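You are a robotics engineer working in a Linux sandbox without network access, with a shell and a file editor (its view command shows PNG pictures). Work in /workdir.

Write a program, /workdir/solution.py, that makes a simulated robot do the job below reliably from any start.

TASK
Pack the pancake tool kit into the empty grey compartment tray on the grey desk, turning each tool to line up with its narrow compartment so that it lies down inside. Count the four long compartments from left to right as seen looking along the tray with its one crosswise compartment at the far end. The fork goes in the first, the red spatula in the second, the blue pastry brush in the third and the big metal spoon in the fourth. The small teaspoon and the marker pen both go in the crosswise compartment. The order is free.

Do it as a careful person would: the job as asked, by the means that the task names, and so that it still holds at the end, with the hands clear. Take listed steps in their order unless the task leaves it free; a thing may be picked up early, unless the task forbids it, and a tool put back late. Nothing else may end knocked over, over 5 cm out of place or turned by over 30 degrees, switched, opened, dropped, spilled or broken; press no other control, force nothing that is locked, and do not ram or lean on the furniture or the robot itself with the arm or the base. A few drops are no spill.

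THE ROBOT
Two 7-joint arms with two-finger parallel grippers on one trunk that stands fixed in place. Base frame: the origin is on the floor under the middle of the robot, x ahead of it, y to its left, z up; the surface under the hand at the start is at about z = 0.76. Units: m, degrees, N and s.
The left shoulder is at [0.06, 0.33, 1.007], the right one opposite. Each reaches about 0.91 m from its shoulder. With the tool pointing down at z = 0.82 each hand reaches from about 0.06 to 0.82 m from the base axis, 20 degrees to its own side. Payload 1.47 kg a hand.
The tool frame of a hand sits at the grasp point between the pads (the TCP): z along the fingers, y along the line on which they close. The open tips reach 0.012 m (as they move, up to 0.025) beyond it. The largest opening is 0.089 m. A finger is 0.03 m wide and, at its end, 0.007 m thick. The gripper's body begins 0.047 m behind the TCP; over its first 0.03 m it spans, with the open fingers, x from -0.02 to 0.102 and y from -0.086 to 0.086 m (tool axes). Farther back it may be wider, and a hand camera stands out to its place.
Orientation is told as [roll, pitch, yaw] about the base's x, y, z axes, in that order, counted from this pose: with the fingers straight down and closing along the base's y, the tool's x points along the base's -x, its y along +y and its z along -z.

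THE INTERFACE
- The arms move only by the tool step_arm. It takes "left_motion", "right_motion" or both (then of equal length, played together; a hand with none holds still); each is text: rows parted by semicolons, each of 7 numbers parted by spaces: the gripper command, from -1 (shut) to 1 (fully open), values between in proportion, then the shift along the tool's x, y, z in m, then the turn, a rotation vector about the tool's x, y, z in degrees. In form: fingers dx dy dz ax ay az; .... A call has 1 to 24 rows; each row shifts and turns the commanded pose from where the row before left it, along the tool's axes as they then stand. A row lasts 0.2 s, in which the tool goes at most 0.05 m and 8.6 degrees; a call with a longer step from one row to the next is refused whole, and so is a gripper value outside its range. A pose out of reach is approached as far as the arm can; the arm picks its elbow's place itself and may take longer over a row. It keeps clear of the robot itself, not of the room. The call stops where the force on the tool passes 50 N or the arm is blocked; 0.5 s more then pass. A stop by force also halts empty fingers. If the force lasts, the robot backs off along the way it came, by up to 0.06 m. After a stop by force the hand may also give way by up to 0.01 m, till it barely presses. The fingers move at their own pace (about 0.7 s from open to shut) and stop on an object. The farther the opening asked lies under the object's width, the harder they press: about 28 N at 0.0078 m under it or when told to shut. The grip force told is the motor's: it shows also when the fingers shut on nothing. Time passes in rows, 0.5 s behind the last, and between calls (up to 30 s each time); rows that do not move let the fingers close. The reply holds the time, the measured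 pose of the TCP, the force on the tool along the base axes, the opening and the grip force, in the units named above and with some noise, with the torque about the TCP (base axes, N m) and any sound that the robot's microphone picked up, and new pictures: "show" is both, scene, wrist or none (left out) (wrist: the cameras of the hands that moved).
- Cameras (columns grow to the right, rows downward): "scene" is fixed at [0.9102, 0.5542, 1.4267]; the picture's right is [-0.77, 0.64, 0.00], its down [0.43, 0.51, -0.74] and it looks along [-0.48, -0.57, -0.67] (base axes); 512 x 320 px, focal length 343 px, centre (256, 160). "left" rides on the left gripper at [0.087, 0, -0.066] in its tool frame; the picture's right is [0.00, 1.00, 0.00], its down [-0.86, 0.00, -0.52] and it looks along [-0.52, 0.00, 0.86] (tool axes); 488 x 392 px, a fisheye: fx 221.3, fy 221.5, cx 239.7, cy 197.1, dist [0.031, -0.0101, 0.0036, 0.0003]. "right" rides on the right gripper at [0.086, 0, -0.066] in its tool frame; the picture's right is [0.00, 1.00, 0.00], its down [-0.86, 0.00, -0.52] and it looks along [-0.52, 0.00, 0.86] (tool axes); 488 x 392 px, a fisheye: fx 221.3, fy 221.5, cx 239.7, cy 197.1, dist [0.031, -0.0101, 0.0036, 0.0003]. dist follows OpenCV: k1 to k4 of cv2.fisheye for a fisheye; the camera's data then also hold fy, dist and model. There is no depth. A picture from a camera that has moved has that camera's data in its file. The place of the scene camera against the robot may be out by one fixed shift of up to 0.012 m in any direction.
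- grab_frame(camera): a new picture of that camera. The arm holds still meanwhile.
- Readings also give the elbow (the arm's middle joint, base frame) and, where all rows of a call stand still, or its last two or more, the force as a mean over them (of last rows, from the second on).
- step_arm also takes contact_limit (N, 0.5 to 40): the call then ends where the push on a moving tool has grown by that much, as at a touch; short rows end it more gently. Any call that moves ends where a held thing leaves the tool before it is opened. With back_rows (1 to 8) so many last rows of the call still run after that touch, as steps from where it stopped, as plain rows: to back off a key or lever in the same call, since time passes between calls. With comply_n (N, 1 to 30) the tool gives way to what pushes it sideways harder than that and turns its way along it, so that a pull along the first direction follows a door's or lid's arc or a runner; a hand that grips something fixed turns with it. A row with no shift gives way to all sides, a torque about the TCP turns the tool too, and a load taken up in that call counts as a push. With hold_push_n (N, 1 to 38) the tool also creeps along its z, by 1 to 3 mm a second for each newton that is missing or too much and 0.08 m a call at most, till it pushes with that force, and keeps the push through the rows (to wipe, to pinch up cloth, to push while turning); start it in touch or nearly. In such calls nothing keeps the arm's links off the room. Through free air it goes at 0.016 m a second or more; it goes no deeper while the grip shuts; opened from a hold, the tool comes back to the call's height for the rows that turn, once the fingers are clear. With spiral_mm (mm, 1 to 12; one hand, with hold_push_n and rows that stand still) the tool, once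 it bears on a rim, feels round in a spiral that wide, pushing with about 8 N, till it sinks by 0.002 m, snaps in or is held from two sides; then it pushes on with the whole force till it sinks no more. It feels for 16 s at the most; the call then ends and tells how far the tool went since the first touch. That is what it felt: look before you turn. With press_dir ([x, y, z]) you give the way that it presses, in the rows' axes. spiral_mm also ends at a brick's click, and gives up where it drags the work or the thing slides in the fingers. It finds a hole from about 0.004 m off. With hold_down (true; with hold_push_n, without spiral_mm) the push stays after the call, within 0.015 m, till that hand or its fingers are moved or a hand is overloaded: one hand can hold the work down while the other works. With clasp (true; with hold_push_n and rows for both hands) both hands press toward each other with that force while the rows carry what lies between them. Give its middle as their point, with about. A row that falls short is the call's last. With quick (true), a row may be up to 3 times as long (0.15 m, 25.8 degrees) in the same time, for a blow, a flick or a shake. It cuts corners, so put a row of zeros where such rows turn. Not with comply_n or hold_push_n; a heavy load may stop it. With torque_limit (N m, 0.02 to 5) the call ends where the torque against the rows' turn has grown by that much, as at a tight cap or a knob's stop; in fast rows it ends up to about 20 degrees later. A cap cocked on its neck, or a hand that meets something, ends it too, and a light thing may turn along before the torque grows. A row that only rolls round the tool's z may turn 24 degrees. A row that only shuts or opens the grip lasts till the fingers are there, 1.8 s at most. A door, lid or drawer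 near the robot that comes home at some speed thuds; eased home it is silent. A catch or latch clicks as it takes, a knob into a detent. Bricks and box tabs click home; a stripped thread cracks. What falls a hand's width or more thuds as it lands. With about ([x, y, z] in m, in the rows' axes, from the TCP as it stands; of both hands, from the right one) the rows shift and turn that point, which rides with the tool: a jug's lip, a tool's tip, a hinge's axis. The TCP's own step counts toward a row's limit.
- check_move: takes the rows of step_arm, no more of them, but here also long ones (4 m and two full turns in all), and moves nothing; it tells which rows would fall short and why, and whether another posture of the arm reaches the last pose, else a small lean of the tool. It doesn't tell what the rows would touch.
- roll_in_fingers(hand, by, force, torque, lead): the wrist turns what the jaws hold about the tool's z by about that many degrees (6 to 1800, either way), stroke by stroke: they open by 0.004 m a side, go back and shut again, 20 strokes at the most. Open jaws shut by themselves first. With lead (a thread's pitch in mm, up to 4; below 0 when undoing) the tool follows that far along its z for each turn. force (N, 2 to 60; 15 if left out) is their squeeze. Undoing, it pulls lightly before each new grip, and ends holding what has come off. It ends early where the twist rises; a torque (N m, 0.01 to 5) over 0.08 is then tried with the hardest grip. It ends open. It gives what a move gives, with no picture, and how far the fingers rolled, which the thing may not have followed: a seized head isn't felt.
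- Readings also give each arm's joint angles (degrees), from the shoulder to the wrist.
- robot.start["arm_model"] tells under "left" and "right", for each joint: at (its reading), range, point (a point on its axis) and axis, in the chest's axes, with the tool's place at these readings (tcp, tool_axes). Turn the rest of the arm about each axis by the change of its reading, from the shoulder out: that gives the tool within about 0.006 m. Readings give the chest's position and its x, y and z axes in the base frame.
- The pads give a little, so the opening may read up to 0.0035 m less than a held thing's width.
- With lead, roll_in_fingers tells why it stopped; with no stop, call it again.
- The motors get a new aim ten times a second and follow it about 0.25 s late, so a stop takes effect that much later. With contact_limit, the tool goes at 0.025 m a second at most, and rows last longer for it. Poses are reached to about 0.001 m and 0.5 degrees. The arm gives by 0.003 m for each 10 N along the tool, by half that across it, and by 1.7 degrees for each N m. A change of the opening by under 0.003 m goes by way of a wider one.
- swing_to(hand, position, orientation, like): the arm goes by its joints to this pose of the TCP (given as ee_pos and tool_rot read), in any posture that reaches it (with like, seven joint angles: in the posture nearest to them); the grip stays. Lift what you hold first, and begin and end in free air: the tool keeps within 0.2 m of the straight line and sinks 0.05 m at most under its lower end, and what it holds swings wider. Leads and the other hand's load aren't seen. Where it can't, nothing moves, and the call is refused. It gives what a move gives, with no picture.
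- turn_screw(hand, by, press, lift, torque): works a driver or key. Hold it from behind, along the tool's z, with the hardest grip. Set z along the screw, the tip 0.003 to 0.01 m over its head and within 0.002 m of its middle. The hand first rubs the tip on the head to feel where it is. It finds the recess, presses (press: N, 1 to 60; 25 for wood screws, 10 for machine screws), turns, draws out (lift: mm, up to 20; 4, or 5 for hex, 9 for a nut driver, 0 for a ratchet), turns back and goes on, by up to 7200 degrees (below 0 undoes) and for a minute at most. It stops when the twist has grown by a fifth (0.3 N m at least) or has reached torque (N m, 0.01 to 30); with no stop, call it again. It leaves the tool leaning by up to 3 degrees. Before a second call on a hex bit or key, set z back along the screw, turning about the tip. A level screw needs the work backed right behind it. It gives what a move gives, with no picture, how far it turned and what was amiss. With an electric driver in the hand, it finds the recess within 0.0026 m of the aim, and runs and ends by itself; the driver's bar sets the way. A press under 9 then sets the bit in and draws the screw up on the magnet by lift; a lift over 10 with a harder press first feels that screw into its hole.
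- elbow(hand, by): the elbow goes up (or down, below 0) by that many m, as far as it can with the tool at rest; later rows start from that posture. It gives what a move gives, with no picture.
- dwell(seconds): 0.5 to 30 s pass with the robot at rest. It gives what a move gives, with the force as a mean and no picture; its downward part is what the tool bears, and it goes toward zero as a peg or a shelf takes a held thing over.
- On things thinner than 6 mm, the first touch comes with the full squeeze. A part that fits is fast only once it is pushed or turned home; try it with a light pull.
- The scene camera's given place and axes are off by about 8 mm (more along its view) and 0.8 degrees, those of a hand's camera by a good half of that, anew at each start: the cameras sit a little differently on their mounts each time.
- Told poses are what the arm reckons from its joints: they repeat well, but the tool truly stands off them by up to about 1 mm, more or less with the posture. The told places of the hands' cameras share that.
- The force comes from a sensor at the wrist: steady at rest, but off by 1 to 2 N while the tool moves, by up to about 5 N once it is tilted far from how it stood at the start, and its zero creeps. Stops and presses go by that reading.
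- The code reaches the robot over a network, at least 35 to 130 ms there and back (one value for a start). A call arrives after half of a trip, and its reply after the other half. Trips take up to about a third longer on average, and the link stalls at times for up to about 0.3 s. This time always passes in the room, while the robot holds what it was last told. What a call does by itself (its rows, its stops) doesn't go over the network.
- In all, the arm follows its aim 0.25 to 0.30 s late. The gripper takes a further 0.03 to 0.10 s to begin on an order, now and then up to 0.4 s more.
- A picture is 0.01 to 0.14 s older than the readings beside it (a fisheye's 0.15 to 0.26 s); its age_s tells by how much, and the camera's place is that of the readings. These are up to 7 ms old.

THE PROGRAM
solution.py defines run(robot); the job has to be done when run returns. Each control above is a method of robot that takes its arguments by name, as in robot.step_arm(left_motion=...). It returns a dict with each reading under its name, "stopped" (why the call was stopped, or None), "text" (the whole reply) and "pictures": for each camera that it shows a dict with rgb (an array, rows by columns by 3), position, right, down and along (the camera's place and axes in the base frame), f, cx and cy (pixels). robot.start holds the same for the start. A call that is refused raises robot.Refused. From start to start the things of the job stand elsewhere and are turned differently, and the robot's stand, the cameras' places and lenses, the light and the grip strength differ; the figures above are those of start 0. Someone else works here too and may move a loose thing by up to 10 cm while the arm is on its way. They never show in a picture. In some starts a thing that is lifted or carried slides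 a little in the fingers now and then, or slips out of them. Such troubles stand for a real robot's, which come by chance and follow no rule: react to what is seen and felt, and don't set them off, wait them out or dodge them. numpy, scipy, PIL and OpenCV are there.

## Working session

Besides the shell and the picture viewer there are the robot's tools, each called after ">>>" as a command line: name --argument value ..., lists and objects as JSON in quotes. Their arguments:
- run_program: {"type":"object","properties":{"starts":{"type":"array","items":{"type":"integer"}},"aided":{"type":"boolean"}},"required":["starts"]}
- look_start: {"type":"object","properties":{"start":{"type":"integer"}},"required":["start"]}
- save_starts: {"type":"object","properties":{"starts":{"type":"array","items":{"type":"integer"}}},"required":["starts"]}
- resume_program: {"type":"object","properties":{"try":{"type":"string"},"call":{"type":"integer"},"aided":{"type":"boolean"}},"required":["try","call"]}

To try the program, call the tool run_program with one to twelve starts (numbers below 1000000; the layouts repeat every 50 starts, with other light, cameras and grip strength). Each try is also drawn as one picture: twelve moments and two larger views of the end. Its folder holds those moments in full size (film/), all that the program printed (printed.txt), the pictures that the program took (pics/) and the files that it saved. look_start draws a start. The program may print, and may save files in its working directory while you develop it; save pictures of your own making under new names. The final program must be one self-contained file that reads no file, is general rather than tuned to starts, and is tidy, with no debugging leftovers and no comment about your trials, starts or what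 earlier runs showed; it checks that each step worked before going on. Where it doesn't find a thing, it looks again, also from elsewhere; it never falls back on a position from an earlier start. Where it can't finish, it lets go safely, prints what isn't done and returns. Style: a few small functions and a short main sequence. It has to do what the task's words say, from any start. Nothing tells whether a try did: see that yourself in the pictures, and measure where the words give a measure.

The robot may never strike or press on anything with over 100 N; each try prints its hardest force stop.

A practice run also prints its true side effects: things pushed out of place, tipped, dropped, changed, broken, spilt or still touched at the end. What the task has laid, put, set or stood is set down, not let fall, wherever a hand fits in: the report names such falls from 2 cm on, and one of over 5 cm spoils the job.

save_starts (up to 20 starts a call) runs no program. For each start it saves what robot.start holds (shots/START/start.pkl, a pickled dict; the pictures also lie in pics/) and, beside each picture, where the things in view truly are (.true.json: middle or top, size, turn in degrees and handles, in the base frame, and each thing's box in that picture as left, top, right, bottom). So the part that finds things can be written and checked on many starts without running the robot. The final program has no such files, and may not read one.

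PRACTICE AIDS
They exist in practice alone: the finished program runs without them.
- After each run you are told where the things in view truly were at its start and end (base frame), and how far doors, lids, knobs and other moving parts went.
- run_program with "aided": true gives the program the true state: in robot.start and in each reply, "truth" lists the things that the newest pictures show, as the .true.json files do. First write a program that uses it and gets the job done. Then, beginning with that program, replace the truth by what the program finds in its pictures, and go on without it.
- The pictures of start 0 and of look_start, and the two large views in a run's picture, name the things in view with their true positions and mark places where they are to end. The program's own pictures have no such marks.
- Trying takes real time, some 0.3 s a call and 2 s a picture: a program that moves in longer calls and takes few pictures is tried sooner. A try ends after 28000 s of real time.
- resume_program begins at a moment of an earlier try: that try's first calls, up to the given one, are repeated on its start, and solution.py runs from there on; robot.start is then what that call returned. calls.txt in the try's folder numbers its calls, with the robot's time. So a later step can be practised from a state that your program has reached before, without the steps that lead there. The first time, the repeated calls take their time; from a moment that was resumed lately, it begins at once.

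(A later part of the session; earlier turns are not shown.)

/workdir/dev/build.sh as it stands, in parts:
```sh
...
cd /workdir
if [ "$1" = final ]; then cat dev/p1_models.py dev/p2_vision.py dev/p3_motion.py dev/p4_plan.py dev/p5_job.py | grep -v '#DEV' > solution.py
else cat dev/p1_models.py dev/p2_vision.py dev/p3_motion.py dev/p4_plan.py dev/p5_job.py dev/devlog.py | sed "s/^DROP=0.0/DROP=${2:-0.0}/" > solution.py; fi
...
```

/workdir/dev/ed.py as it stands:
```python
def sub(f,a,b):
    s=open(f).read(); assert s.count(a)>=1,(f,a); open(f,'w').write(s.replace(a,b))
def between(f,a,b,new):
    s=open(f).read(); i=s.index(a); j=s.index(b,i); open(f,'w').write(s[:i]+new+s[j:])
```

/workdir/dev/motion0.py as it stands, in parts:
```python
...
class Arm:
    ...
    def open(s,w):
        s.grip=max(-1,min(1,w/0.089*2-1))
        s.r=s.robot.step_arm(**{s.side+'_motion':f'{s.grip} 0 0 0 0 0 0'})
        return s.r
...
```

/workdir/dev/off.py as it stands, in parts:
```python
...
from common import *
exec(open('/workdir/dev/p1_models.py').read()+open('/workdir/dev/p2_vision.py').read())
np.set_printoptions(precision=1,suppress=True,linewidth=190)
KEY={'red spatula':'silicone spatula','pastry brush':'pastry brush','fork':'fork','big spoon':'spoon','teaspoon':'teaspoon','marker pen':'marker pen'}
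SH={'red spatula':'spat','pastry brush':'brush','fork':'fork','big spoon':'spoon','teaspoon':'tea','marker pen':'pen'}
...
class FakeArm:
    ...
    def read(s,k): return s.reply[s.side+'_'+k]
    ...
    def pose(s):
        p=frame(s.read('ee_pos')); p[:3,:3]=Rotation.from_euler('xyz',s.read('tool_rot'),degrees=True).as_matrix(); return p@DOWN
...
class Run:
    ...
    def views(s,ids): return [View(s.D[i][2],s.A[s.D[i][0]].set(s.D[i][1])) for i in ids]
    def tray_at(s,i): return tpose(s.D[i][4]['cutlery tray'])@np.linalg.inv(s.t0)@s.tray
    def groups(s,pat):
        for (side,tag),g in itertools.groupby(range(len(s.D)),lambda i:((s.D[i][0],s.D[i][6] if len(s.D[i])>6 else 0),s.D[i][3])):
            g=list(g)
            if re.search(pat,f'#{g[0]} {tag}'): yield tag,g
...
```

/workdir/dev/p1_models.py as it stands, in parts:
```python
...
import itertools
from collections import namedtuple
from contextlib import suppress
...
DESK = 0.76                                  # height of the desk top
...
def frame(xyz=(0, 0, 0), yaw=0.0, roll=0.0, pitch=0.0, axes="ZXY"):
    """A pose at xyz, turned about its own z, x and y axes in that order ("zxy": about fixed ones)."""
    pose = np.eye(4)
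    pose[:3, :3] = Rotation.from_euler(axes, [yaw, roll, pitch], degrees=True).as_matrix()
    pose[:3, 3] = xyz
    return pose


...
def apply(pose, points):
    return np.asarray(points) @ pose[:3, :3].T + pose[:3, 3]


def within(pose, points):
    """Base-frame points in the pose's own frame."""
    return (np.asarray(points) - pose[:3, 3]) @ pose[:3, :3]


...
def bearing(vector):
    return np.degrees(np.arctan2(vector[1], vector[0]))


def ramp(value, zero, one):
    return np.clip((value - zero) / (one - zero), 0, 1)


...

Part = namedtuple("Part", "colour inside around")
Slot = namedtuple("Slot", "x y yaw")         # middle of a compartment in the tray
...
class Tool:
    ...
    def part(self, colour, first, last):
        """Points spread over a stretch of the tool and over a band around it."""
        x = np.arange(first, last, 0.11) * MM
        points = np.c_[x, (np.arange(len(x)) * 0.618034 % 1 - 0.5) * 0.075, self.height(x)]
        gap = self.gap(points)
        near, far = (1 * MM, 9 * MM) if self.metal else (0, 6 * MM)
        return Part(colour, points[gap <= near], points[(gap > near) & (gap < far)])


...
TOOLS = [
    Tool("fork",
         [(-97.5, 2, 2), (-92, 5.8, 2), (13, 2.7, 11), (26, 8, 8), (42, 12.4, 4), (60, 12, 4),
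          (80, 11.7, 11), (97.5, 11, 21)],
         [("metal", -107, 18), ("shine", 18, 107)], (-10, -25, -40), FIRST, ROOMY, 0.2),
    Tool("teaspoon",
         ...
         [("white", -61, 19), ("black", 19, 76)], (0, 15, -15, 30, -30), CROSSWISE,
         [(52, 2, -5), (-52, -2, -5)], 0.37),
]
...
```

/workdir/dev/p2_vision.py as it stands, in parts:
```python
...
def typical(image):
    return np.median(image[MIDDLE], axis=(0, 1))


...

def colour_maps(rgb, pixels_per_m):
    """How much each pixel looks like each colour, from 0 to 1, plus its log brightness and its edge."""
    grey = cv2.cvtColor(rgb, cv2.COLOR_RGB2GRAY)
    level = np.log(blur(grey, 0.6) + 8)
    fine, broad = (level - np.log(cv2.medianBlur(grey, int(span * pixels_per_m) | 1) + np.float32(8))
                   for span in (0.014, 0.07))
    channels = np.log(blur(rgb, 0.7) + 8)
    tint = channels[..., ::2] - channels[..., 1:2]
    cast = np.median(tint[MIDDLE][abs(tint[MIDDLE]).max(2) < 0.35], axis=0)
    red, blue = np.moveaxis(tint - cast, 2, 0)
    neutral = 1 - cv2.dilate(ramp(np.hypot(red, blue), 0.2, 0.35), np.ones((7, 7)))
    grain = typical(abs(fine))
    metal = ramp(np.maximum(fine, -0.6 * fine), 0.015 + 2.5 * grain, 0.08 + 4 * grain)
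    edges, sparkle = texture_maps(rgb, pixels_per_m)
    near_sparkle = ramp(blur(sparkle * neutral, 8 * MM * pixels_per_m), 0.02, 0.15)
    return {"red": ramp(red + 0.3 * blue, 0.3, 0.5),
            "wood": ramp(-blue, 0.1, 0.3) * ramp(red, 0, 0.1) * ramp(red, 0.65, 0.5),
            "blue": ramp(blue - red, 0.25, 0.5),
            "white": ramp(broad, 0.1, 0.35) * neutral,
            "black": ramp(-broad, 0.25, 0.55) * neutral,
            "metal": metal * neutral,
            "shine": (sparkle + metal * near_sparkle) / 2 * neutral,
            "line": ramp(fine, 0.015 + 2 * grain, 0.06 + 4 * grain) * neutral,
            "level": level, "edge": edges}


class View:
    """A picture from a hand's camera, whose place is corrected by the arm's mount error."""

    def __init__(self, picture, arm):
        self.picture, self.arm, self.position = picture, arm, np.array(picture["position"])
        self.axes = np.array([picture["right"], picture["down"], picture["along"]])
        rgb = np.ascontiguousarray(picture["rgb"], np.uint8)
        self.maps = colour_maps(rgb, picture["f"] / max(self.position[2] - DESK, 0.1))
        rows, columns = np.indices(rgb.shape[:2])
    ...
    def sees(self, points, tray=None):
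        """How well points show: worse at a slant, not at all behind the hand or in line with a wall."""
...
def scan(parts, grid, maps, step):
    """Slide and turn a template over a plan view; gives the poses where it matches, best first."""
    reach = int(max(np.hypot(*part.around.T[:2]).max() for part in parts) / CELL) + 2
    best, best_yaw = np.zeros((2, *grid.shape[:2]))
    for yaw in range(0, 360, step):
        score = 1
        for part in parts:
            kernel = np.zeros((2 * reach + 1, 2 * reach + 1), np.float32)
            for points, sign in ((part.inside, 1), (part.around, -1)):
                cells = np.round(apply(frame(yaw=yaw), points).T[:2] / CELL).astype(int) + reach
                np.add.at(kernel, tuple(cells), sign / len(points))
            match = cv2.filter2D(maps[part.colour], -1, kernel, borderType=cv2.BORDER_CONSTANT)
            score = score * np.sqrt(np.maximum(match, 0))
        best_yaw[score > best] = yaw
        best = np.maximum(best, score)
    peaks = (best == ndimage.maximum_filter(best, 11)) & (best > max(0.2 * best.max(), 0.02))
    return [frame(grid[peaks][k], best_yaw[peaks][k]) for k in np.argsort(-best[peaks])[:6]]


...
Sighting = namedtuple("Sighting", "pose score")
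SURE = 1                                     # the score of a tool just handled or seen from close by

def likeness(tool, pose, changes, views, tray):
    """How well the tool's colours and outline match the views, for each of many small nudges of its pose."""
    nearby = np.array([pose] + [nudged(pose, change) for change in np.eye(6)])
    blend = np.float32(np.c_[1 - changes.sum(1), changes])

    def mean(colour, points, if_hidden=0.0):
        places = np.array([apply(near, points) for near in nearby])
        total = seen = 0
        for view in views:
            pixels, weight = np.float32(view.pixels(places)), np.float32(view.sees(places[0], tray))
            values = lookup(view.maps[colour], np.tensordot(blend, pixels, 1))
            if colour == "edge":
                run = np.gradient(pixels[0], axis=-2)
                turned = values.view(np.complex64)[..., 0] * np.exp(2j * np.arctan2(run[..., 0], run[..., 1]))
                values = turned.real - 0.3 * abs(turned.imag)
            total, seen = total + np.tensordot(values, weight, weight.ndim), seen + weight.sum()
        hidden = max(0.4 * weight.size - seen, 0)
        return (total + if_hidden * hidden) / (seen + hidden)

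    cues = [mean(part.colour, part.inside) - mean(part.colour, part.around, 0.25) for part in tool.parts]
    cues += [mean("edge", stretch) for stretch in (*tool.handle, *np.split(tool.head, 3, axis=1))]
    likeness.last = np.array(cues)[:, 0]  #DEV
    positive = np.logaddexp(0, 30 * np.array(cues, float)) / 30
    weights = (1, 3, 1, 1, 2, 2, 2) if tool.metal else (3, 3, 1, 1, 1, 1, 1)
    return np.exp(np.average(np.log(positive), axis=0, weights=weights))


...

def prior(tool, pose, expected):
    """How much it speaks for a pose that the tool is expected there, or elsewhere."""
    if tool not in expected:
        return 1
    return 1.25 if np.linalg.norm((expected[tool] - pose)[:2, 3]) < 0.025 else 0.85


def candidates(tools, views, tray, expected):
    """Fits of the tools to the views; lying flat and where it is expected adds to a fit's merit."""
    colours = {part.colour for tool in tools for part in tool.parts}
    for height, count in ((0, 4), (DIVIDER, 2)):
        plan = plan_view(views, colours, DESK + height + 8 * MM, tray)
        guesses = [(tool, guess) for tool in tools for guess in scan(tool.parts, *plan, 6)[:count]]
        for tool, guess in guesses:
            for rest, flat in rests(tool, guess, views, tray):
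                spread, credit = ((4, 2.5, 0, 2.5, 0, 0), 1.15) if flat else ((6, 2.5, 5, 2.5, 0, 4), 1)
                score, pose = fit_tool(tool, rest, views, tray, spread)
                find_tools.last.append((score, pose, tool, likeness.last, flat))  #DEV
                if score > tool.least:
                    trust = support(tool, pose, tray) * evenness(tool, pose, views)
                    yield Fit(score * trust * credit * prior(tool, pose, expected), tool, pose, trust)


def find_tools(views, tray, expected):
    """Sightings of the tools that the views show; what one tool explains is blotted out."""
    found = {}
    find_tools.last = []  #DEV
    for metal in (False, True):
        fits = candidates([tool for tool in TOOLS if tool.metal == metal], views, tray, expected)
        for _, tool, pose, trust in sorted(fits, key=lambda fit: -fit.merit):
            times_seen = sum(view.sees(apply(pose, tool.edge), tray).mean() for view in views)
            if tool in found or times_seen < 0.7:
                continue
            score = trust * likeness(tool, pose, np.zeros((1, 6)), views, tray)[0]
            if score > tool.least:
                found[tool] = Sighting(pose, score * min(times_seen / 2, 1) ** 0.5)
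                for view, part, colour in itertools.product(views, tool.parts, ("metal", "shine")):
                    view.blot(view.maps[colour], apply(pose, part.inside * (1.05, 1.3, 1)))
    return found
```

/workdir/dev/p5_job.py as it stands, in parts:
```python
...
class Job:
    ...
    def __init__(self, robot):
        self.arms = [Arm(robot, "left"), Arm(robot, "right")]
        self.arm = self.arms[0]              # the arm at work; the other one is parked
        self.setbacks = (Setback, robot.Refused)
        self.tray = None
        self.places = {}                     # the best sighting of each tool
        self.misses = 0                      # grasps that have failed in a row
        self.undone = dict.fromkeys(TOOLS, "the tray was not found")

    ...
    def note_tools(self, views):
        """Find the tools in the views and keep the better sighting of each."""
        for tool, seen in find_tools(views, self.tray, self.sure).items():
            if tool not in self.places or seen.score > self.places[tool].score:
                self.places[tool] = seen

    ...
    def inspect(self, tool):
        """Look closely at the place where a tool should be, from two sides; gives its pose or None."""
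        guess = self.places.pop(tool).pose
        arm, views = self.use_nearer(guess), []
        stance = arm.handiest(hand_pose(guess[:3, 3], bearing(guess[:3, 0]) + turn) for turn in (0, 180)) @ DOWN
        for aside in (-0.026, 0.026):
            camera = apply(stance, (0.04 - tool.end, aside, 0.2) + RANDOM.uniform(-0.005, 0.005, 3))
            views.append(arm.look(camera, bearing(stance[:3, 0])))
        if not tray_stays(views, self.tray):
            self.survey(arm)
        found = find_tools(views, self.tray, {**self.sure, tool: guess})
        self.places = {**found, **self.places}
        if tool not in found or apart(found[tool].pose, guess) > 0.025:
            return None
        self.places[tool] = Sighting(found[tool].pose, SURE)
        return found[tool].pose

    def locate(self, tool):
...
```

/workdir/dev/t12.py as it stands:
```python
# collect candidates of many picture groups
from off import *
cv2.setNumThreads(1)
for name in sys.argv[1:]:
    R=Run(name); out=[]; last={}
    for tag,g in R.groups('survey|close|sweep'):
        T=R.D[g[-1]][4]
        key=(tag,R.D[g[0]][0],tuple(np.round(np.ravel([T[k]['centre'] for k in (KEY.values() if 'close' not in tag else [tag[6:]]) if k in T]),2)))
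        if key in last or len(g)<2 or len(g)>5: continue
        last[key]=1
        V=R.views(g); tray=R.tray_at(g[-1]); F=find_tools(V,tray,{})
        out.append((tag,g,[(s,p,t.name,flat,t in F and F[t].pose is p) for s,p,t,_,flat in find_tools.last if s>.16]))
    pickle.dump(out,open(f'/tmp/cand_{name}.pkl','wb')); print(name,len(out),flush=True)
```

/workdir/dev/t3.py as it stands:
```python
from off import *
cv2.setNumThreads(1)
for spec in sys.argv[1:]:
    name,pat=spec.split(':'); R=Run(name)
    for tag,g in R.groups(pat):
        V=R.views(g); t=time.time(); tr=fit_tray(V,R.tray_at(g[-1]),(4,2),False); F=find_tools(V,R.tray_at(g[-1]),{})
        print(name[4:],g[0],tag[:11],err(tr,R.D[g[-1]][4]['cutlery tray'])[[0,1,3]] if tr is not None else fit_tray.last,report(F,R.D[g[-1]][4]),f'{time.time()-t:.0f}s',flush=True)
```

View /tmp/m0.png

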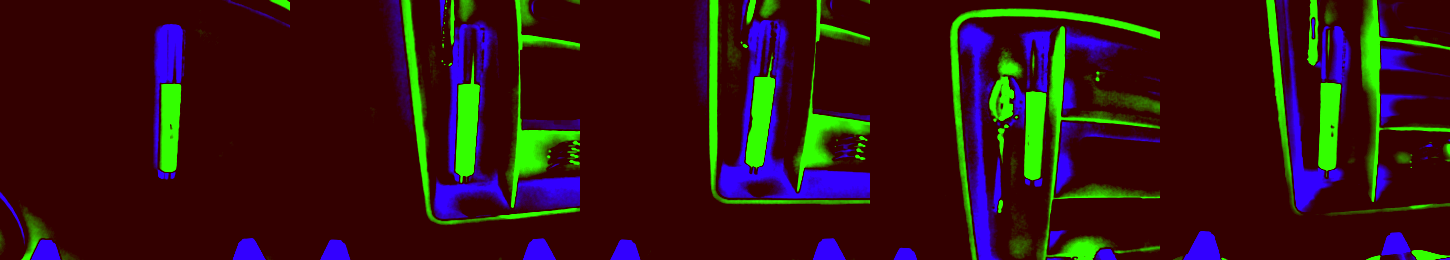

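```bash
cd /workdir/dev; python - <<'EOF'
from ed import *
sub('p1_models.py','Part = namedtuple("Part", "colour inside around")','Part = namedtuple("Part", "colour inside around against", defaults=[1])')
sub('p1_models.py','''        """Points spread over a stretch of the tool and over a band around it."""''','''        """Points over a stretch of the tool and over a band around it, where its colour counts against it."""''')
sub('p1_models.py','''        return Part(colour, points[gap <= near], points[(gap > near) & (gap < far)])''','''        against = 0.4 if colour == "black" else 1        # a shadow looks black too
        return Part(colour, points[gap <= near], points[(gap > near) & (gap < far)], against)''')
sub('p2_vision.py','((part.inside, 1), (part.around, -1))','((part.inside, 1), (part.around, -part.against))')
sub('p2_vision.py','''    cues = [mean(part.colour, part.inside) - mean(part.colour, part.around, 0.25) for part in tool.parts]
''','''    cues = [mean(part.colour, part.inside) - part.against * mean(part.colour, part.around, 0.25)
            for part in tool.parts]
''')
EOF
cat > t17.py <<'EOF'
from off import *
import off,glob
cv2.setNumThreads(1)
pen=TOOLS[5]
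def variants(v):
    rgb=np.ascontiguousarray(v.picture['rgb']); ppm=v.picture['f']/max(v.position[2]-DESK,.1); L=v.maps['level']; grey=cv2.cvtColor(rgb,cv2.COLOR_RGB2GRAY)
    broad=L-np.log(cv2.medianBlur(grey,int(.07*ppm)|1)+np.float32(8)); G=L-typical(L); N=v.maps['neutral']
    W={'a':ramp(broad,.1,.35)*N,'b':ramp(np.minimum(broad,G),.1,.4)*N,'c':ramp((broad+G)/2,.15,.5)*N}
    B={'l':ramp(-broad,.25,.55)*N,'g':ramp(-np.minimum(broad,G),.25,.6)*N}
    return {w+b:(W[w],B[b]) for w,b in ('al','ag','bg','cg')}
src=open('p2_vision.py').read(); i=src.index('def colour_maps'); j=src.index('class View'); exec(src[i:j].replace('"level": level','"neutral": neutral, "level": level'),off.__dict__)
out=[]
for name in sys.argv[2:]:
    R=Run(name); last={}
    for tag,g in R.groups('survey|close marker|close teasp'):
        T=R.D[g[-1]][4]; key=(tag,R.D[g[0]][0],tuple(np.round(T['marker pen']['centre'],2)),tuple(np.round(T['teaspoon']['centre'],1)) if 'tea' in tag else 0)
        if key in last or len(g)<2 or len(g)>5: continue
        last[key]=1; V=R.views(g); tray=R.tray_at(g[-1]); X=[variants(v) for v in V]; res={}
        tp=frame((*T['marker pen']['centre'][:2],T['marker pen']['centre'][2]-.009),T['marker pen']['yaw'])
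        for k in X[0]:
            for v,x in zip(V,X): v.maps['white'],v.maps['black']=x[k]
            find_tools.last=[]; pen.least=.25; F=[]
            for f in candidates([pen],V,tray,{}):
                if sum(v.sees(apply(f.pose,pen.edge),tray).mean() for v in V)>.7:
                    s=[q[0] for q in find_tools.last if q[1] is f.pose][0]; F.append((f.merit,s*f.trust,within(tp,f.pose[:3,3])*1000,(bearing(f.pose[:3,0])-T['marker pen']['yaw']+180)%360-180,np.degrees(np.arcsin(f.pose[2,0]))))
            res[k]=F
        out.append((name,g[0],tag,sum(v.sees(apply(tp,pen.edge),tray).mean() for v in V),res))
pickle.dump(out,open(f'/tmp/pen{sys.argv[1]}.pkl','wb'))
EOF
export OMP_NUM_THREADS=1; python t17.py 0 017_start79 015_start15 015_start16 015_start18 015_start21 012_start11 010_start2 010_start20 010_start35 & python t17.py 1 017_start80 015_start23 015_start26 015_start27 012_start22 012_start46 010_start38 010_start44 010_start5; wait
```

```text
Still running in the background as job /tmp/bash_jobs.1000/3301408a5279 (pid 7179).
```

```bash
cd /workdir/dev; cat /tmp/bash_jobs.1000/3301408a5279/stderr | tail -3; cat > t18.py <<'EOF'
import pickle,numpy as np
np.set_printoptions(precision=2,suppress=True,linewidth=200)
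O=pickle.load(open('/tmp/pen0.pkl','rb'))+pickle.load(open('/tmp/pen1.pkl','rb')); print(len(O))
on=lambda f:abs(f[2][0])<20 and abs(f[2][1])<14 and abs(f[3])<15
near=lambda f:abs(f[2][0])<80 and abs(f[2][1])<30
for k in O[0][4]:
    for close in (1,0):
        S=[o for o in O if ('close' in o[2])==close]
        T=[max([f for f in o[4][k] if on(f)],key=lambda f:f[0],default=(0,0,np.zeros(3),0,0)) for o in S if o[3]>1.2]
        F=[max([f[1] for f in o[4][k] if not near(f)],default=0) for o in S]
        wrong=sum(not on(max(o[4][k],key=lambda f:f[0])) for o in S if o[3]>1.2 and o[4][k])
        print(k,'close' if close else 'far  ',len(T),'true',np.sort([t[1] for t in T])[:7],'med',round(np.median([t[1] for t in T]),2),'false',np.sort(F)[::-1][:6],'wrong',wrong,'sloped',sum(abs(t[4])>6 for t in T))
EOF
python t18.py
```

```text
176
al close 59 true [0.44 0.46 0.49 0.51 0.55 0.55 0.57] med 0.7 false [0.47 0.43 0.39 0.38 0.37 0.36] wrong 0 sloped 1
al far   43 true [0.35 0.43 0.45 0.48 0.49 0.49 0.5 ] med 0.59 false [0.51 0.5  0.47 0.41 0.39 0.38] wrong 1 sloped 1
ag close 59 true [0.47 0.54 0.57 0.59 0.59 0.59 0.62] med 0.7 false [0.47 0.47 0.45 0.44 0.4  0.39] wrong 0 sloped 1
ag far   43 true [0.38 0.43 0.49 0.51 0.53 0.54 0.54] med 0.6 false [0.41 0.39 0.35 0.27 0.26 0.26] wrong 0 sloped 0
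bg close 59 true [0.52 0.54 0.55 0.58 0.58 0.59 0.62] med 0.69 false [0.41 0.33 0.31 0.31 0.3  0.29] wrong 0 sloped 1
bg far   43 true [0.37 0.42 0.47 0.52 0.52 0.53 0.55] med 0.6 false [0.36 0.25 0.24 0.22 0.22 0.22] wrong 0 sloped 0
cg close 59 true [0.51 0.54 0.56 0.58 0.59 0.59 0.61] med 0.69 false [0.38 0.37 0.35 0.34 0.34 0.31] wrong 0 sloped 1
cg far   43 true [0.38 0.43 0.46 0.52 0.52 0.53 0.55] med 0.59 false [0.38 0.27 0.26 0.21 0.21 0.2 ] wrong 0 sloped 0
```

```bash
cd /workdir/dev; python - <<'EOF'
from ed import *
sub('p2_vision.py','''            "white": ramp(broad, 0.1, 0.35) * neutral,
            "black": ramp(-broad, 0.25, 0.55) * neutral,
''','''            "white": ramp((broad + overall) / 2, 0.15, 0.5) * neutral,
            "black": ramp(-np.minimum(broad, overall), 0.25, 0.6) * neutral,
''')
sub('p2_vision.py','''                   for span in (0.014, 0.07))
''','''                   for span in (0.014, 0.07))
    overall = level - typical(level)
''')
sub('p1_models.py','(-52, -2, -5)], 0.37)','(-52, -2, -5)], 0.41)')
between('p2_vision.py','def prior(','def candidates(','''def prior(expected, refuted, tool, pose):
    """How much speaks for a pose, given where the tool is expected or was looked for in vain."""
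    def near(place):
        return np.linalg.norm((place - pose)[:2, 3]) < 0.03

    if tool in expected:
        return 1.25 if near(expected[tool]) else 0.85
    return 0.65 ** sum(map(near, refuted[tool]))


''')
sub('p2_vision.py','def candidates(tools, views, tray, expected):','def candidates(tools, views, tray, odds):')
sub('p2_vision.py','''Fits of the tools to the views; lying flat and where it is expected adds to a fit's merit.''','''Fits of the tools to the views; lying flat and good odds(tool, pose) add to a fit's merit.''')
sub('p2_vision.py','prior(tool, pose, expected), tool','odds(tool, pose), tool')
sub('p2_vision.py','def find_tools(views, tray, expected):','def find_tools(views, tray, odds):')
sub('p2_vision.py','views, tray, expected)','views, tray, odds)')
sub('p2_vision.py','Sighting(pose, score * min(times_seen / 2, 1) ** 0.5)','Sighting(pose, score * odds(tool, pose) * min(times_seen / 2, 1) ** 0.5)')
sub('p2_vision.py','SURE = 1                                     #','SURE = np.inf                                #')
sub('p5_job.py','find_tools(views, self.tray, self.sure)','find_tools(views, self.tray, partial(prior, self.sure, self.refuted))')
sub('p5_job.py','find_tools(views, self.tray, {**self.sure, tool: guess})','find_tools(views, self.tray, partial(prior, {**self.sure, tool: guess}, self.refuted))')
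sub('p5_job.py','''        self.misses = 0                      # grasps''','''        self.refuted = defaultdict(list)     # where each tool has been looked for since it was last found
        self.misses = 0                      # grasps''')
sub('p5_job.py','''        guess = self.places.pop(tool).pose
''','''        guess = self.places.pop(tool).pose
        self.refuted[tool].append(guess)
''')
sub('p5_job.py','''        self.places[tool] = Sighting(found[tool].pose, SURE)
''','''        self.places[tool] = Sighting(found[tool].pose, SURE)
        self.refuted[tool].clear()
''')
sub('p1_models.py','from collections import namedtuple','from collections import defaultdict, namedtuple')
sub('t3.py','R.tray_at(g[-1]),{})','R.tray_at(g[-1]),lambda t,p:1)')
sub('t12.py','tray,{})','tray,lambda t,p:1)')
EOF
export OMP_NUM_THREADS=1; python t3.py '017_start79:^#(42|51|86|132|105) ' & python mock.py 0 35; python t3.py '017_start80:^#(5|27) '; wait; ./build.sh dev
```

```text
0 117 6 0.6454
pastry brush: it slipped out of the fingers
35 157 6 0.6394
start79 42 close marke [-0.9 -0.5 -0.2]  fork 34/31 1 1 0 -1 | spat 67/50 -1 1 0 -1 | pen 58/26 0 1 0 0 | 15s
start79 51 close marke [-0.9 -0.6 -0.2]  fork 38/31 1 1 0 -1 | spat 69/52 -1 1 0 -1 | pen 59/31 1 1 0 0 | 15s
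start80 5 survey [-0.4  1.   0.1]  fork 32/24 0 -2 0 0 | tea 27/22 -3 -2 0 0 | spoon 31/20 0 0 0 0 | pen 47/39 6 0 0 4 | 27s
start79 86 close marke [-0.1 -0.1 -0.1]  fork 39/31 4 0 0 -1 | spoon 26/25 2 3 1 -6 | spat 66/11 1 0 0 -1 | brush 58/34 -2 0 0 0 | 17s
start79 105 close marke [-0.9 -0.7 -0.2]  fork 33/31 3 1 0 0 | spat 68/52 1 1 0 -1 | pen 59/28 0 1 0 0 | 13s
start79 132 close marke [-1.1 -0.6 -0.1]  fork 36/30 1 1 0 -1 | spat 67/48 0 1 0 -1 | pen 57/29 1 -1 3 0 | 11s
start80 27 survey [-0.4  1.   0.1]  fork 29/24 -3 0 0 -1 | tea 27/28 -22 -491 0 -170 BAD | spoon 29/24 -3 1 0 1 | pen 50/59 9 -3 -1 -12 p-12 BAD | 27s
1153 solution.py
```

>>> run_program --starts '[90,91,92,93,97,98,99,100,103,104,107,117]' --aided true

```text
start 90: the program ran to its end; ended at 757 s after 196 calls; force stops 0; side effects: none; picture: runs/018_start90/film.png
truly, at the start (base frame, m): fork middle [0.293, -0.058, 0.771], turned -105.0 degrees; cutlery top [0.428, -0.033, 0.764], turned 0.0 degrees; silicone spatula middle [0.484, 0.297, 0.766], turned -177.0 degrees; cutlery top [0.496, -0.033, 0.764], turned 0.0 degrees; pastry brush middle [0.536, 0.222, 0.766], turned -178.0 degrees; cutlery top [0.564, -0.033, 0.764], turned 0.0 degrees; spoon middle [0.808, -0.139, 0.769], turned -104.0 degrees; cutlery top [0.632, -0.033, 0.764], turned 0.0 degrees; teaspoon middle [0.319, -0.303, 0.767], turned 162.0 degrees; cutlery top [0.53, 0.138, 0.764], turned 0.0 degrees; marker pen middle [0.76, 0.073, 0.769], turned 144.0 degrees; cutlery tray middle [0.53, 0.0, 0.785], turned 0.0 degrees
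truly, at the end (base frame, m): fork middle [0.428, -0.03, 0.775], turned -90.0 degrees; cutlery top [0.428, -0.033, 0.764], turned 0.0 degrees; silicone spatula middle [0.497, -0.032, 0.77], turned 90.0 degrees; cutlery top [0.496, -0.033, 0.764], turned 0.0 degrees; pastry brush middle [0.566, -0.031, 0.77], turned 90.0 degrees; cutlery top [0.564, -0.033, 0.764], turned 0.0 degrees; spoon middle [0.631, -0.03, 0.773], turned -91.0 degrees; cutlery top [0.632, -0.033, 0.764], turned 0.0 degrees; teaspoon middle [0.479, 0.132, 0.771], turned 174.0 degrees; cutlery top [0.53, 0.138, 0.764], turned 0.0 degrees; marker pen middle [0.585, 0.147, 0.773], turned 175.0 degrees; water bottle middle [0.698, 0.615, 0.92], turned 20.0 degrees
pastry brush: the fingers met something on the way down
RESULT OK

start 91: the program ran to its end; ended at 789 s after 202 calls; force stops 0; side effects: none; picture: runs/018_start91/film.png
truly, at the start (base frame, m): fork middle [0.302, -0.129, 0.771], turned -120.0 degrees; cutlery top [0.428, -0.083, 0.764], turned 0.0 degrees; silicone spatula middle [0.45, 0.25, 0.766], turned 0.0 degrees; cutlery top [0.496, -0.083, 0.764], turned 0.0 degrees; pastry brush middle [0.368, 0.173, 0.766], turned 5.0 degrees; cutlery top [0.564, -0.083, 0.764], turned 0.0 degrees; spoon middle [0.824, -0.103, 0.769], turned 173.0 degrees; cutlery top [0.632, -0.083, 0.764], turned 0.0 degrees; teaspoon middle [0.437, -0.35, 0.767], turned -176.0 degrees; cutlery top [0.53, 0.088, 0.764], turned 0.0 degrees; marker pen middle [0.593, 0.188, 0.769], turned -174.0 degrees; cutlery tray middle [0.53, -0.05, 0.785], turned 0.0 degrees
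truly, at the end (base frame, m): fork middle [0.428, -0.081, 0.775], turned -89.0 degrees; cutlery top [0.428, -0.083, 0.764], turned 0.0 degrees; silicone spatula middle [0.496, -0.083, 0.77], turned -90.0 degrees; cutlery top [0.496, -0.083, 0.764], turned 0.0 degrees; pastry brush middle [0.564, -0.081, 0.77], turned -90.0 degrees; cutlery top [0.564, -0.083, 0.764], turned 0.0 degrees; spoon middle [0.634, -0.083, 0.773], turned -90.0 degrees; cutlery top [0.632, -0.083, 0.764], turned 0.0 degrees; teaspoon middle [0.478, 0.082, 0.771], turned 175.0 degrees; cutlery top [0.53, 0.088, 0.764], turned 0.0 degrees; marker pen middle [0.58, 0.091, 0.773], turned 175.0 degrees
RESULT OK

start 92: the program ran to its end; ended at 800 s after 205 calls; force stops 0; side effects: none; picture: runs/018_start92/film.png
truly, at the start (base frame, m): fork middle [0.378, -0.164, 0.771], turned -96.0 degrees; cutlery top [0.478, -0.033, 0.764], turned 0.0 degrees; silicone spatula middle [0.5, 0.3, 0.766], turned 0.0 degrees; cutlery top [0.546, -0.033, 0.764], turned 0.0 degrees; pastry brush middle [0.345, 0.132, 0.766], turned 103.0 degrees; cutlery top [0.614, -0.033, 0.764], turned 0.0 degrees; spoon middle [0.788, -0.204, 0.769], turned 100.0 degrees; cutlery top [0.682, -0.033, 0.764], turned 0.0 degrees; teaspoon middle [0.59, -0.273, 0.767], turned -161.0 degrees; cutlery top [0.58, 0.138, 0.764], turned 0.0 degrees; marker pen middle [0.67, 0.21, 0.769], turned 0.0 degrees; cutlery tray middle [0.58, 0.0, 0.785], turned 0.0 degrees
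truly, at the end (base frame, m): fork middle [0.478, -0.029, 0.775], turned -89.0 degrees; cutlery top [0.478, -0.033, 0.764], turned 0.0 degrees; silicone spatula middle [0.546, -0.032, 0.77], turned -90.0 degrees; cutlery top [0.546, -0.033, 0.764], turned 0.0 degrees; pastry brush middle [0.614, -0.026, 0.77], turned 91.0 degrees; cutlery top [0.614, -0.033, 0.764], turned 0.0 degrees; spoon middle [0.682, -0.035, 0.773], turned 90.0 degrees; cutlery top [0.682, -0.033, 0.764], turned 0.0 degrees; teaspoon middle [0.528, 0.133, 0.771], turned 176.0 degrees; cutlery top [0.58, 0.138, 0.764], turned 0.0 degrees; marker pen middle [0.63, 0.138, 0.773], turned -5.0 degrees; bottle cap middle [0.748, 0.615, 1.075], turned 20.0 degrees; water bottle middle [0.748, 0.615, 0.92], turned 20.0 degrees
teaspoon: stopped in row 7 (right hand): the held thing left the tool; the commanded pose is now the measured one
RESULT OK

start 93: the program ran to its end; ended at 738 s after 190 calls; force stops 0; side effects: none; picture: runs/018_start93/film.png
truly, at the start (base frame, m): fork middle [0.278, -0.127, 0.771], turned 93.0 degrees; cutlery top [0.378, -0.033, 0.764], turned 0.0 degrees; silicone spatula middle [0.451, 0.318, 0.766], turned -161.0 degrees; cutlery top [0.446, -0.033, 0.764], turned 0.0 degrees; pastry brush middle [0.268, 0.166, 0.766], turned -99.0 degrees; cutlery top [0.514, -0.033, 0.764], turned 0.0 degrees; spoon middle [0.752, -0.101, 0.769], turned 94.0 degrees; cutlery top [0.582, -0.033, 0.764], turned 0.0 degrees; teaspoon middle [0.513, -0.264, 0.767], turned -71.0 degrees; cutlery top [0.48, 0.138, 0.764], turned 0.0 degrees; marker pen middle [0.681, 0.165, 0.769], turned 103.0 degrees; cutlery tray middle [0.48, 0.0, 0.785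], turned 0.0 degrees
truly, at the end (base frame, m): fork middle [0.378, -0.035, 0.775], turned 90.0 degrees; cutlery top [0.378, -0.033, 0.764], turned 0.0 degrees; silicone spatula middle [0.445, -0.031, 0.77], turned 90.0 degrees; cutlery top [0.446, -0.033, 0.764], turned 0.0 degrees; pastry brush middle [0.514, -0.033, 0.77], turned -90.0 degrees; cutlery top [0.514, -0.033, 0.764], turned 0.0 degrees; spoon middle [0.583, -0.034, 0.773], turned 90.0 degrees; cutlery top [0.582, -0.033, 0.764], turned 0.0 degrees; teaspoon middle [0.53, 0.146, 0.771], turned -5.0 degrees; cutlery top [0.48, 0.138, 0.764], turned 0.0 degrees; marker pen middle [0.43, 0.138, 0.773], turned 175.0 degrees; bottle cap middle [0.648, 0.615, 1.075], turned 20.0 degrees; water bottle middle [0.648, 0.615, 0.92], turned 20.0 degrees
RESULT OK

start 97: the program ran to its end; ended at 944 s after 255 calls; force stops 0; side effects: none; picture: runs/018_start97/film.png
truly, at the start (base frame, m): fork middle [0.379, -0.193, 0.771], turned 177.0 degrees; cutlery top [0.433, 0.096, 0.764], turned -86.0 degrees; silicone spatula middle [0.485, 0.323, 0.766], turned -156.0 degrees; cutlery top [0.438, 0.029, 0.764], turned -86.0 degrees; pastry brush middle [0.436, 0.204, 0.766], turned 178.0 degrees; cutlery top [0.442, -0.039, 0.764], turned -86.0 degrees; spoon middle [0.775, -0.162, 0.769], turned -128.0 degrees; cutlery top [0.447, -0.107, 0.764], turned -86.0 degrees; teaspoon middle [0.412, -0.305, 0.767], turned 49.0 degrees; marker pen middle [0.783, 0.171, 0.769], turned 12.0 degrees; cutlery tray middle [0.473, -0.003, 0.785], turned -86.0 degrees
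truly, at the end (base frame, m): fork middle [0.435, 0.095, 0.775], turned -176.0 degrees; cutlery top [0.433, 0.096, 0.764], turned -86.0 degrees; silicone spatula middle [0.441, 0.029, 0.77], turned -176.0 degrees; cutlery top [0.438, 0.029, 0.764], turned -86.0 degrees; pastry brush middle [0.442, -0.039, 0.77], turned -176.0 degrees; cutlery top [0.443, -0.039, 0.764], turned -86.0 degrees; spoon middle [0.451, -0.108, 0.773], turned -176.0 degrees; cutlery top [0.447, -0.107, 0.764], turned -86.0 degrees; teaspoon middle [0.599, 0.063, 0.771], turned 91.0 degrees; cutlery top [0.611, 0.007, 0.764], turned -86.0 degrees; marker pen middle [0.617, -0.044, 0.773], turned -91.0 degrees; water bottle middle [0.698, 0.615, 0.92], turned 20.0 degrees
teaspoon: the fingers did not close on its handle
teaspoon: it slipped out of the fingers
big spoon: stopped in row 13 (right hand): the held thing left the tool; the commanded pose is now the measured one
big spoon: the fingers did not close on its handle
pastry brush: stopped in row 8 (left hand): the held thing left the tool; the commanded pose is now the measured one
pastry brush: stopped in row 3 (left hand): the held thing left the tool; the commanded pose is now the measured one
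RESULT OK

start 98: the program ran to its end; ended at 805 s after 213 calls; force stops 0; side effects: none; picture: runs/018_start98/film.png
truly, at the start (base frame, m): fork middle [0.287, -0.035, 0.771], turned 90.0 degrees; cutlery top [0.526, 0.162, 0.764], turned -90.0 degrees; silicone spatula middle [0.45, 0.35, 0.766], turned 0.0 degrees; cutlery top [0.526, 0.094, 0.764], turned -90.0 degrees; pastry brush middle [0.4, 0.26, 0.766], turned 0.0 degrees; cutlery top [0.526, 0.026, 0.764], turned -90.0 degrees; spoon middle [0.834, -0.19, 0.769], turned -176.0 degrees; cutlery top [0.526, -0.042, 0.764], turned -90.0 degrees; teaspoon middle [0.558, -0.243, 0.767], turned -31.0 degrees; cutlery top [0.697, 0.06, 0.764], turned -90.0 degrees; marker pen middle [0.62, 0.26, 0.769], turned 0.0 degrees; cutlery tray middle [0.559, 0.06, 0.785], turned -90.0 degrees
truly, at the end (base frame, m): fork middle [0.524, 0.161, 0.775], turned 1.0 degrees; cutlery top [0.526, 0.162, 0.764], turned -90.0 degrees; silicone spatula middle [0.526, 0.094, 0.77], turned 0.0 degrees; cutlery top [0.526, 0.094, 0.764], turned -90.0 degrees; pastry brush middle [0.531, 0.026, 0.77], turned 0.0 degrees; cutlery top [0.526, 0.026, 0.764], turned -90.0 degrees; spoon middle [0.53, -0.042, 0.773], turned 177.0 degrees; cutlery top [0.526, -0.042, 0.764], turned -90.0 degrees; teaspoon middle [0.704, 0.008, 0.771], turned -95.0 degrees; cutlery top [0.697, 0.06, 0.764], turned -90.0 degrees; marker pen middle [0.694, 0.112, 0.773], turned -95.0 degrees; water bottle middle [0.698, 0.665, 0.92], turned 20.0 degrees
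big spoon: stopped in row 8 (right hand): the held thing left the tool; the commanded pose is now the measured one
red spatula: the fingers did not close on its handle
RESULT OK

start 99: the program ran to its end; ended at 1467 s after 412 calls; force stops 0; side effects: none; picture: runs/018_start99/film.png
truly, at the start (base frame, m): fork middle [0.308, -0.108, 0.771], turned -112.0 degrees; cutlery top [0.428, -0.033, 0.764], turned 0.0 degrees; silicone spatula middle [0.45, 0.3, 0.766], turned 0.0 degrees; cutlery top [0.496, -0.033, 0.764], turned 0.0 degrees; pastry brush middle [0.272, 0.142, 0.766], turned 97.0 degrees; cutlery top [0.564, -0.033, 0.764], turned 0.0 degrees; spoon middle [0.766, -0.033, 0.769], turned -96.0 degrees; cutlery top [0.632, -0.033, 0.764], turned 0.0 degrees; teaspoon middle [0.36, -0.264, 0.767], turned 174.0 degrees; cutlery top [0.53, 0.138, 0.764], turned 0.0 degrees; marker pen middle [0.821, 0.211, 0.769], turned -14.0 degrees; cutlery tray middle [0.53, 0.0, 0.785], turned 0.0 degrees; bottle cap middle [0.698, 0.615, 1.075], turned 20.0 degrees; water bottle middle [0.698, 0.615, 0.92], turned 20.0 degrees
truly, at the end (base frame, m): fork middle [0.425, 0.005, 0.775], turned -87.0 degrees; cutlery top [0.428, -0.032, 0.764], turned 0.0 degrees; silicone spatula middle [0.498, -0.032, 0.77], turned -90.0 degrees; cutlery top [0.496, -0.032, 0.764], turned 0.0 degrees; pastry brush middle [0.566, -0.025, 0.77], turned 90.0 degrees; cutlery top [0.564, -0.032, 0.764], turned 0.0 degrees; spoon middle [0.633, -0.032, 0.773], turned -91.0 degrees; cutlery top [0.632, -0.032, 0.764], turned 0.0 degrees; teaspoon middle [0.478, 0.132, 0.771], turned 174.0 degrees; cutlery top [0.53, 0.139, 0.764], turned 0.0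 degrees; marker pen middle [0.581, 0.141, 0.773], turned -3.0 degrees; water bottle middle [0.698, 0.615, 0.92], turned 20.0 degrees
fork: it slipped out of the fingers
pastry brush: stopped in row 7 (right hand): the held thing left the tool; the commanded pose is now the measured one
pastry brush: stopped in row 8 (right hand): the held thing left the tool; the commanded pose is now the measured one
pastry brush: the fingers did not close on its handle
pastry brush: the fingers did not close on its handle
pastry brush: the fingers did not close on its handle
pastry brush: the fingers did not close on its handle
pastry brush: the fingers did not close on its handle
pastry brush: the fingers did not close on its handle
RESULT OK

start 100: the program ran to its end; ended at 707 s after 187 calls; force stops 0; side effects: none; picture: runs/018_start100/film.png
truly, at the start (base frame, m): fork middle [0.45, -0.21, 0.771], turned 0.0 degrees; cutlery top [0.478, -0.033, 0.764], turned 0.0 degrees; silicone spatula middle [0.5, 0.3, 0.766], turned 0.0 degrees; cutlery top [0.546, -0.033, 0.764], turned 0.0 degrees; pastry brush middle [0.45, 0.21, 0.766], turned 0.0 degrees; cutlery top [0.614, -0.033, 0.764], turned 0.0 degrees; spoon middle [0.793, -0.208, 0.769], turned 85.0 degrees; cutlery top [0.682, -0.033, 0.764], turned 0.0 degrees; teaspoon middle [0.497, -0.296, 0.767], turned 30.0 degrees; cutlery top [0.58, 0.138, 0.764], turned 0.0 degrees; marker pen middle [0.788, 0.145, 0.769], turned 96.0 degrees; cutlery tray middle [0.58, 0.0, 0.785], turned 0.0 degrees
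truly, at the end (base frame, m): fork middle [0.479, -0.033, 0.775], turned 90.0 degrees; cutlery top [0.478, -0.033, 0.764], turned 0.0 degrees; silicone spatula middle [0.546, -0.031, 0.77], turned -90.0 degrees; cutlery top [0.546, -0.033, 0.764], turned 0.0 degrees; pastry brush middle [0.615, -0.033, 0.77], turned -90.0 degrees; cutlery top [0.614, -0.033, 0.764], turned 0.0 degrees; spoon middle [0.681, -0.032, 0.773], turned 91.0 degrees; cutlery top [0.682, -0.033, 0.764], turned 0.0 degrees; teaspoon middle [0.633, 0.145, 0.771], turned -4.0 degrees; cutlery top [0.58, 0.138, 0.764], turned 0.0 degrees; marker pen middle [0.526, 0.136, 0.773], turned -5.0 degrees
RESULT OK

start 103: the program ran to its end; ended at 889 s after 235 calls; force stops 0; side effects: none; picture: runs/018_start103/film.png
truly, at the start (base frame, m): fork middle [0.341, 0.004, 0.771], turned 99.0 degrees; cutlery top [0.428, 0.017, 0.764], turned 0.0 degrees; silicone spatula middle [0.45, 0.35, 0.766], turned 0.0 degrees; cutlery top [0.496, 0.017, 0.764], turned 0.0 degrees; pastry brush middle [0.479, 0.29, 0.766], turned 179.0 degrees; cutlery top [0.564, 0.017, 0.764], turned 0.0 degrees; spoon middle [0.831, -0.06, 0.769], turned 164.0 degrees; cutlery top [0.632, 0.017, 0.764], turned 0.0 degrees; teaspoon middle [0.545, -0.253, 0.767], turned -179.0 degrees; cutlery top [0.53, 0.188, 0.764], turned 0.0 degrees; marker pen middle [0.82, 0.181, 0.769], turned -28.0 degrees; cutlery tray middle [0.53, 0.05, 0.785], turned 0.0 degrees
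truly, at the end (base frame, m): fork middle [0.429, 0.02, 0.775], turned 90.0 degrees; cutlery top [0.428, 0.017, 0.764], turned 0.0 degrees; silicone spatula middle [0.497, 0.019, 0.77], turned -90.0 degrees; cutlery top [0.496, 0.017, 0.764], turned 0.0 degrees; pastry brush middle [0.564, 0.02, 0.769], turned 89.0 degrees; cutlery top [0.564, 0.017, 0.764], turned 0.0 degrees; spoon middle [0.634, 0.019, 0.773], turned -91.0 degrees; cutlery top [0.632, 0.017, 0.764], turned 0.0 degrees; teaspoon middle [0.478, 0.183, 0.771], turned 174.0 degrees; cutlery top [0.53, 0.188, 0.764], turned 0.0 degrees; marker pen middle [0.583, 0.191, 0.773], turned -5.0 degrees
big spoon: the fingers did not close on its handle
big spoon: stopped in row 7 (right hand): the held thing left the tool; the commanded pose is now the measured one
pastry brush: stopped in row 8 (left hand): the held thing left the tool; the commanded pose is now the measured one
RESULT OK

start 104: the program ran to its end; ended at 801 s after 210 calls; force stops 0; side effects: none; picture: runs/018_start104/film.png
truly, at the start (base frame, m): fork middle [0.337, -0.155, 0.771], turned -79.0 degrees; cutlery top [0.478, -0.033, 0.764], turned 0.0 degrees; silicone spatula middle [0.474, 0.301, 0.766], turned 3.0 degrees; cutlery top [0.546, -0.033, 0.764], turned 0.0 degrees; pastry brush middle [0.45, 0.21, 0.766], turned 0.0 degrees; cutlery top [0.614, -0.033, 0.764], turned 0.0 degrees; spoon middle [0.706, -0.236, 0.769], turned 12.0 degrees; cutlery top [0.682, -0.033, 0.764], turned 0.0 degrees; teaspoon middle [0.412, -0.279, 0.767], turned 84.0 degrees; cutlery top [0.58, 0.138, 0.764], turned 0.0 degrees; marker pen middle [0.787, 0.114, 0.769], turned -83.0 degrees; cutlery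 tray middle [0.58, 0.0, 0.785], turned 0.0 degrees
truly, at the end (base frame, m): fork middle [0.478, -0.026, 0.775], turned -90.0 degrees; cutlery top [0.478, -0.032, 0.764], turned 0.0 degrees; silicone spatula middle [0.547, -0.031, 0.77], turned -90.0 degrees; cutlery top [0.546, -0.032, 0.764], turned 0.0 degrees; pastry brush middle [0.614, -0.031, 0.77], turned -89.0 degrees; cutlery top [0.614, -0.032, 0.764], turned 0.0 degrees; spoon middle [0.682, -0.031, 0.773], turned 90.0 degrees; cutlery top [0.682, -0.032, 0.764], turned 0.0 degrees; teaspoon middle [0.52, 0.134, 0.771], turned 176.0 degrees; cutlery top [0.58, 0.139, 0.764], turned 0.0 degrees; marker pen middle [0.632, 0.14, 0.773], turned -5.0 degrees; water bottle middle [0.748, 0.615, 0.92], turned 20.0 degrees
pastry brush: the fingers did not close on its handle
RESULT OK

start 107: the program ran to its end; ended at 707 s after 185 calls; force stops 0; side effects: none; picture: runs/018_start107/film.png
truly, at the start (base frame, m): fork middle [0.35, -0.26, 0.771], turned 0.0 degrees; cutlery top [0.33, 0.068, 0.764], turned -96.0 degrees; silicone spatula middle [0.4, 0.25, 0.766], turned 0.0 degrees; cutlery top [0.323, 0.0, 0.764], turned -96.0 degrees; pastry brush middle [0.35, 0.16, 0.766], turned 0.0 degrees; cutlery top [0.315, -0.067, 0.764], turned -96.0 degrees; spoon middle [0.771, -0.263, 0.769], turned 173.0 degrees; cutlery top [0.308, -0.135, 0.764], turned -96.0 degrees; teaspoon middle [0.391, -0.324, 0.767], turned 174.0 degrees; cutlery top [0.489, -0.052, 0.764], turned -96.0 degrees; marker pen middle [0.655, 0.064, 0.769], turned -138.0 degrees; cutlery tray middle [0.352, -0.037, 0.785], turned -96.0 degrees
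truly, at the end (base frame, m): fork middle [0.333, 0.068, 0.775], turned -6.0 degrees; cutlery top [0.33, 0.068, 0.764], turned -96.0 degrees; silicone spatula middle [0.324, -0.001, 0.77], turned -6.0 degrees; cutlery top [0.323, 0.0, 0.764], turned -96.0 degrees; pastry brush middle [0.315, -0.067, 0.77], turned -6.0 degrees; cutlery top [0.315, -0.067, 0.764], turned -96.0 degrees; spoon middle [0.31, -0.134, 0.773], turned 174.0 degrees; cutlery top [0.308, -0.135, 0.764], turned -96.0 degrees; teaspoon middle [0.488, -0.108, 0.771], turned -104.0 degrees; cutlery top [0.489, -0.052, 0.764], turned -96.0 degrees; marker pen middle [0.492, 0.002, 0.773], turned -101.0 degrees; water bottle middle [0.648, 0.565, 0.92], turned 20.0 degrees
RESULT OK

start 117: the program ran to its end; ended at 758 s after 194 calls; force stops 0; side effects: none; picture: runs/018_start117/film.png
truly, at the start (base frame, m): fork middle [0.4, -0.21, 0.771], turned 0.0 degrees; cutlery top [0.636, -0.095, 0.764], turned 99.0 degrees; silicone spatula middle [0.366, 0.309, 0.766], turned -165.0 degrees; cutlery top [0.626, -0.028, 0.764], turned 99.0 degrees; pastry brush middle [0.4, 0.21, 0.766], turned 0.0 degrees; cutlery top [0.615, 0.04, 0.764], turned 99.0 degrees; spoon middle [0.661, -0.267, 0.769], turned 30.0 degrees; cutlery top [0.605, 0.107, 0.764], turned 99.0 degrees; teaspoon middle [0.381, -0.3, 0.767], turned 51.0 degrees; cutlery top [0.452, -0.02, 0.764], turned 99.0 degrees; marker pen middle [0.588, 0.237, 0.769], turned 10.0 degrees; cutlery tray middle [0.588, 0.001, 0.785], turned 99.0 degrees; monitor middle [0.887, 0.424, 0.985], turned -29.0 degrees; water bottle middle [0.698, 0.615, 0.92], turned 20.0 degrees
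truly, at the end (base frame, m): fork middle [0.635, -0.094, 0.775], turned 9.0 degrees; cutlery top [0.636, -0.095, 0.764], turned 99.0 degrees; silicone spatula middle [0.626, -0.027, 0.77], turned -171.0 degrees; cutlery top [0.626, -0.028, 0.764], turned 99.0 degrees; pastry brush middle [0.618, 0.04, 0.77], turned 9.0 degrees; cutlery top [0.615, 0.04, 0.764], turned 99.0 degrees; spoon middle [0.605, 0.109, 0.773], turned 11.0 degrees; cutlery top [0.605, 0.107, 0.764], turned 99.0 degrees; teaspoon middle [0.438, 0.031, 0.771], turned 95.0 degrees; cutlery top [0.452, -0.02, 0.764], turned 99.0 degrees; marker pen middle [0.46, -0.071, 0.773], turned -87.0 degrees; water bottle middle [0.698, 0.615, 0.92], turned 20.0 degrees
big spoon: the fingers did not close on its handle
RESULT OK
```

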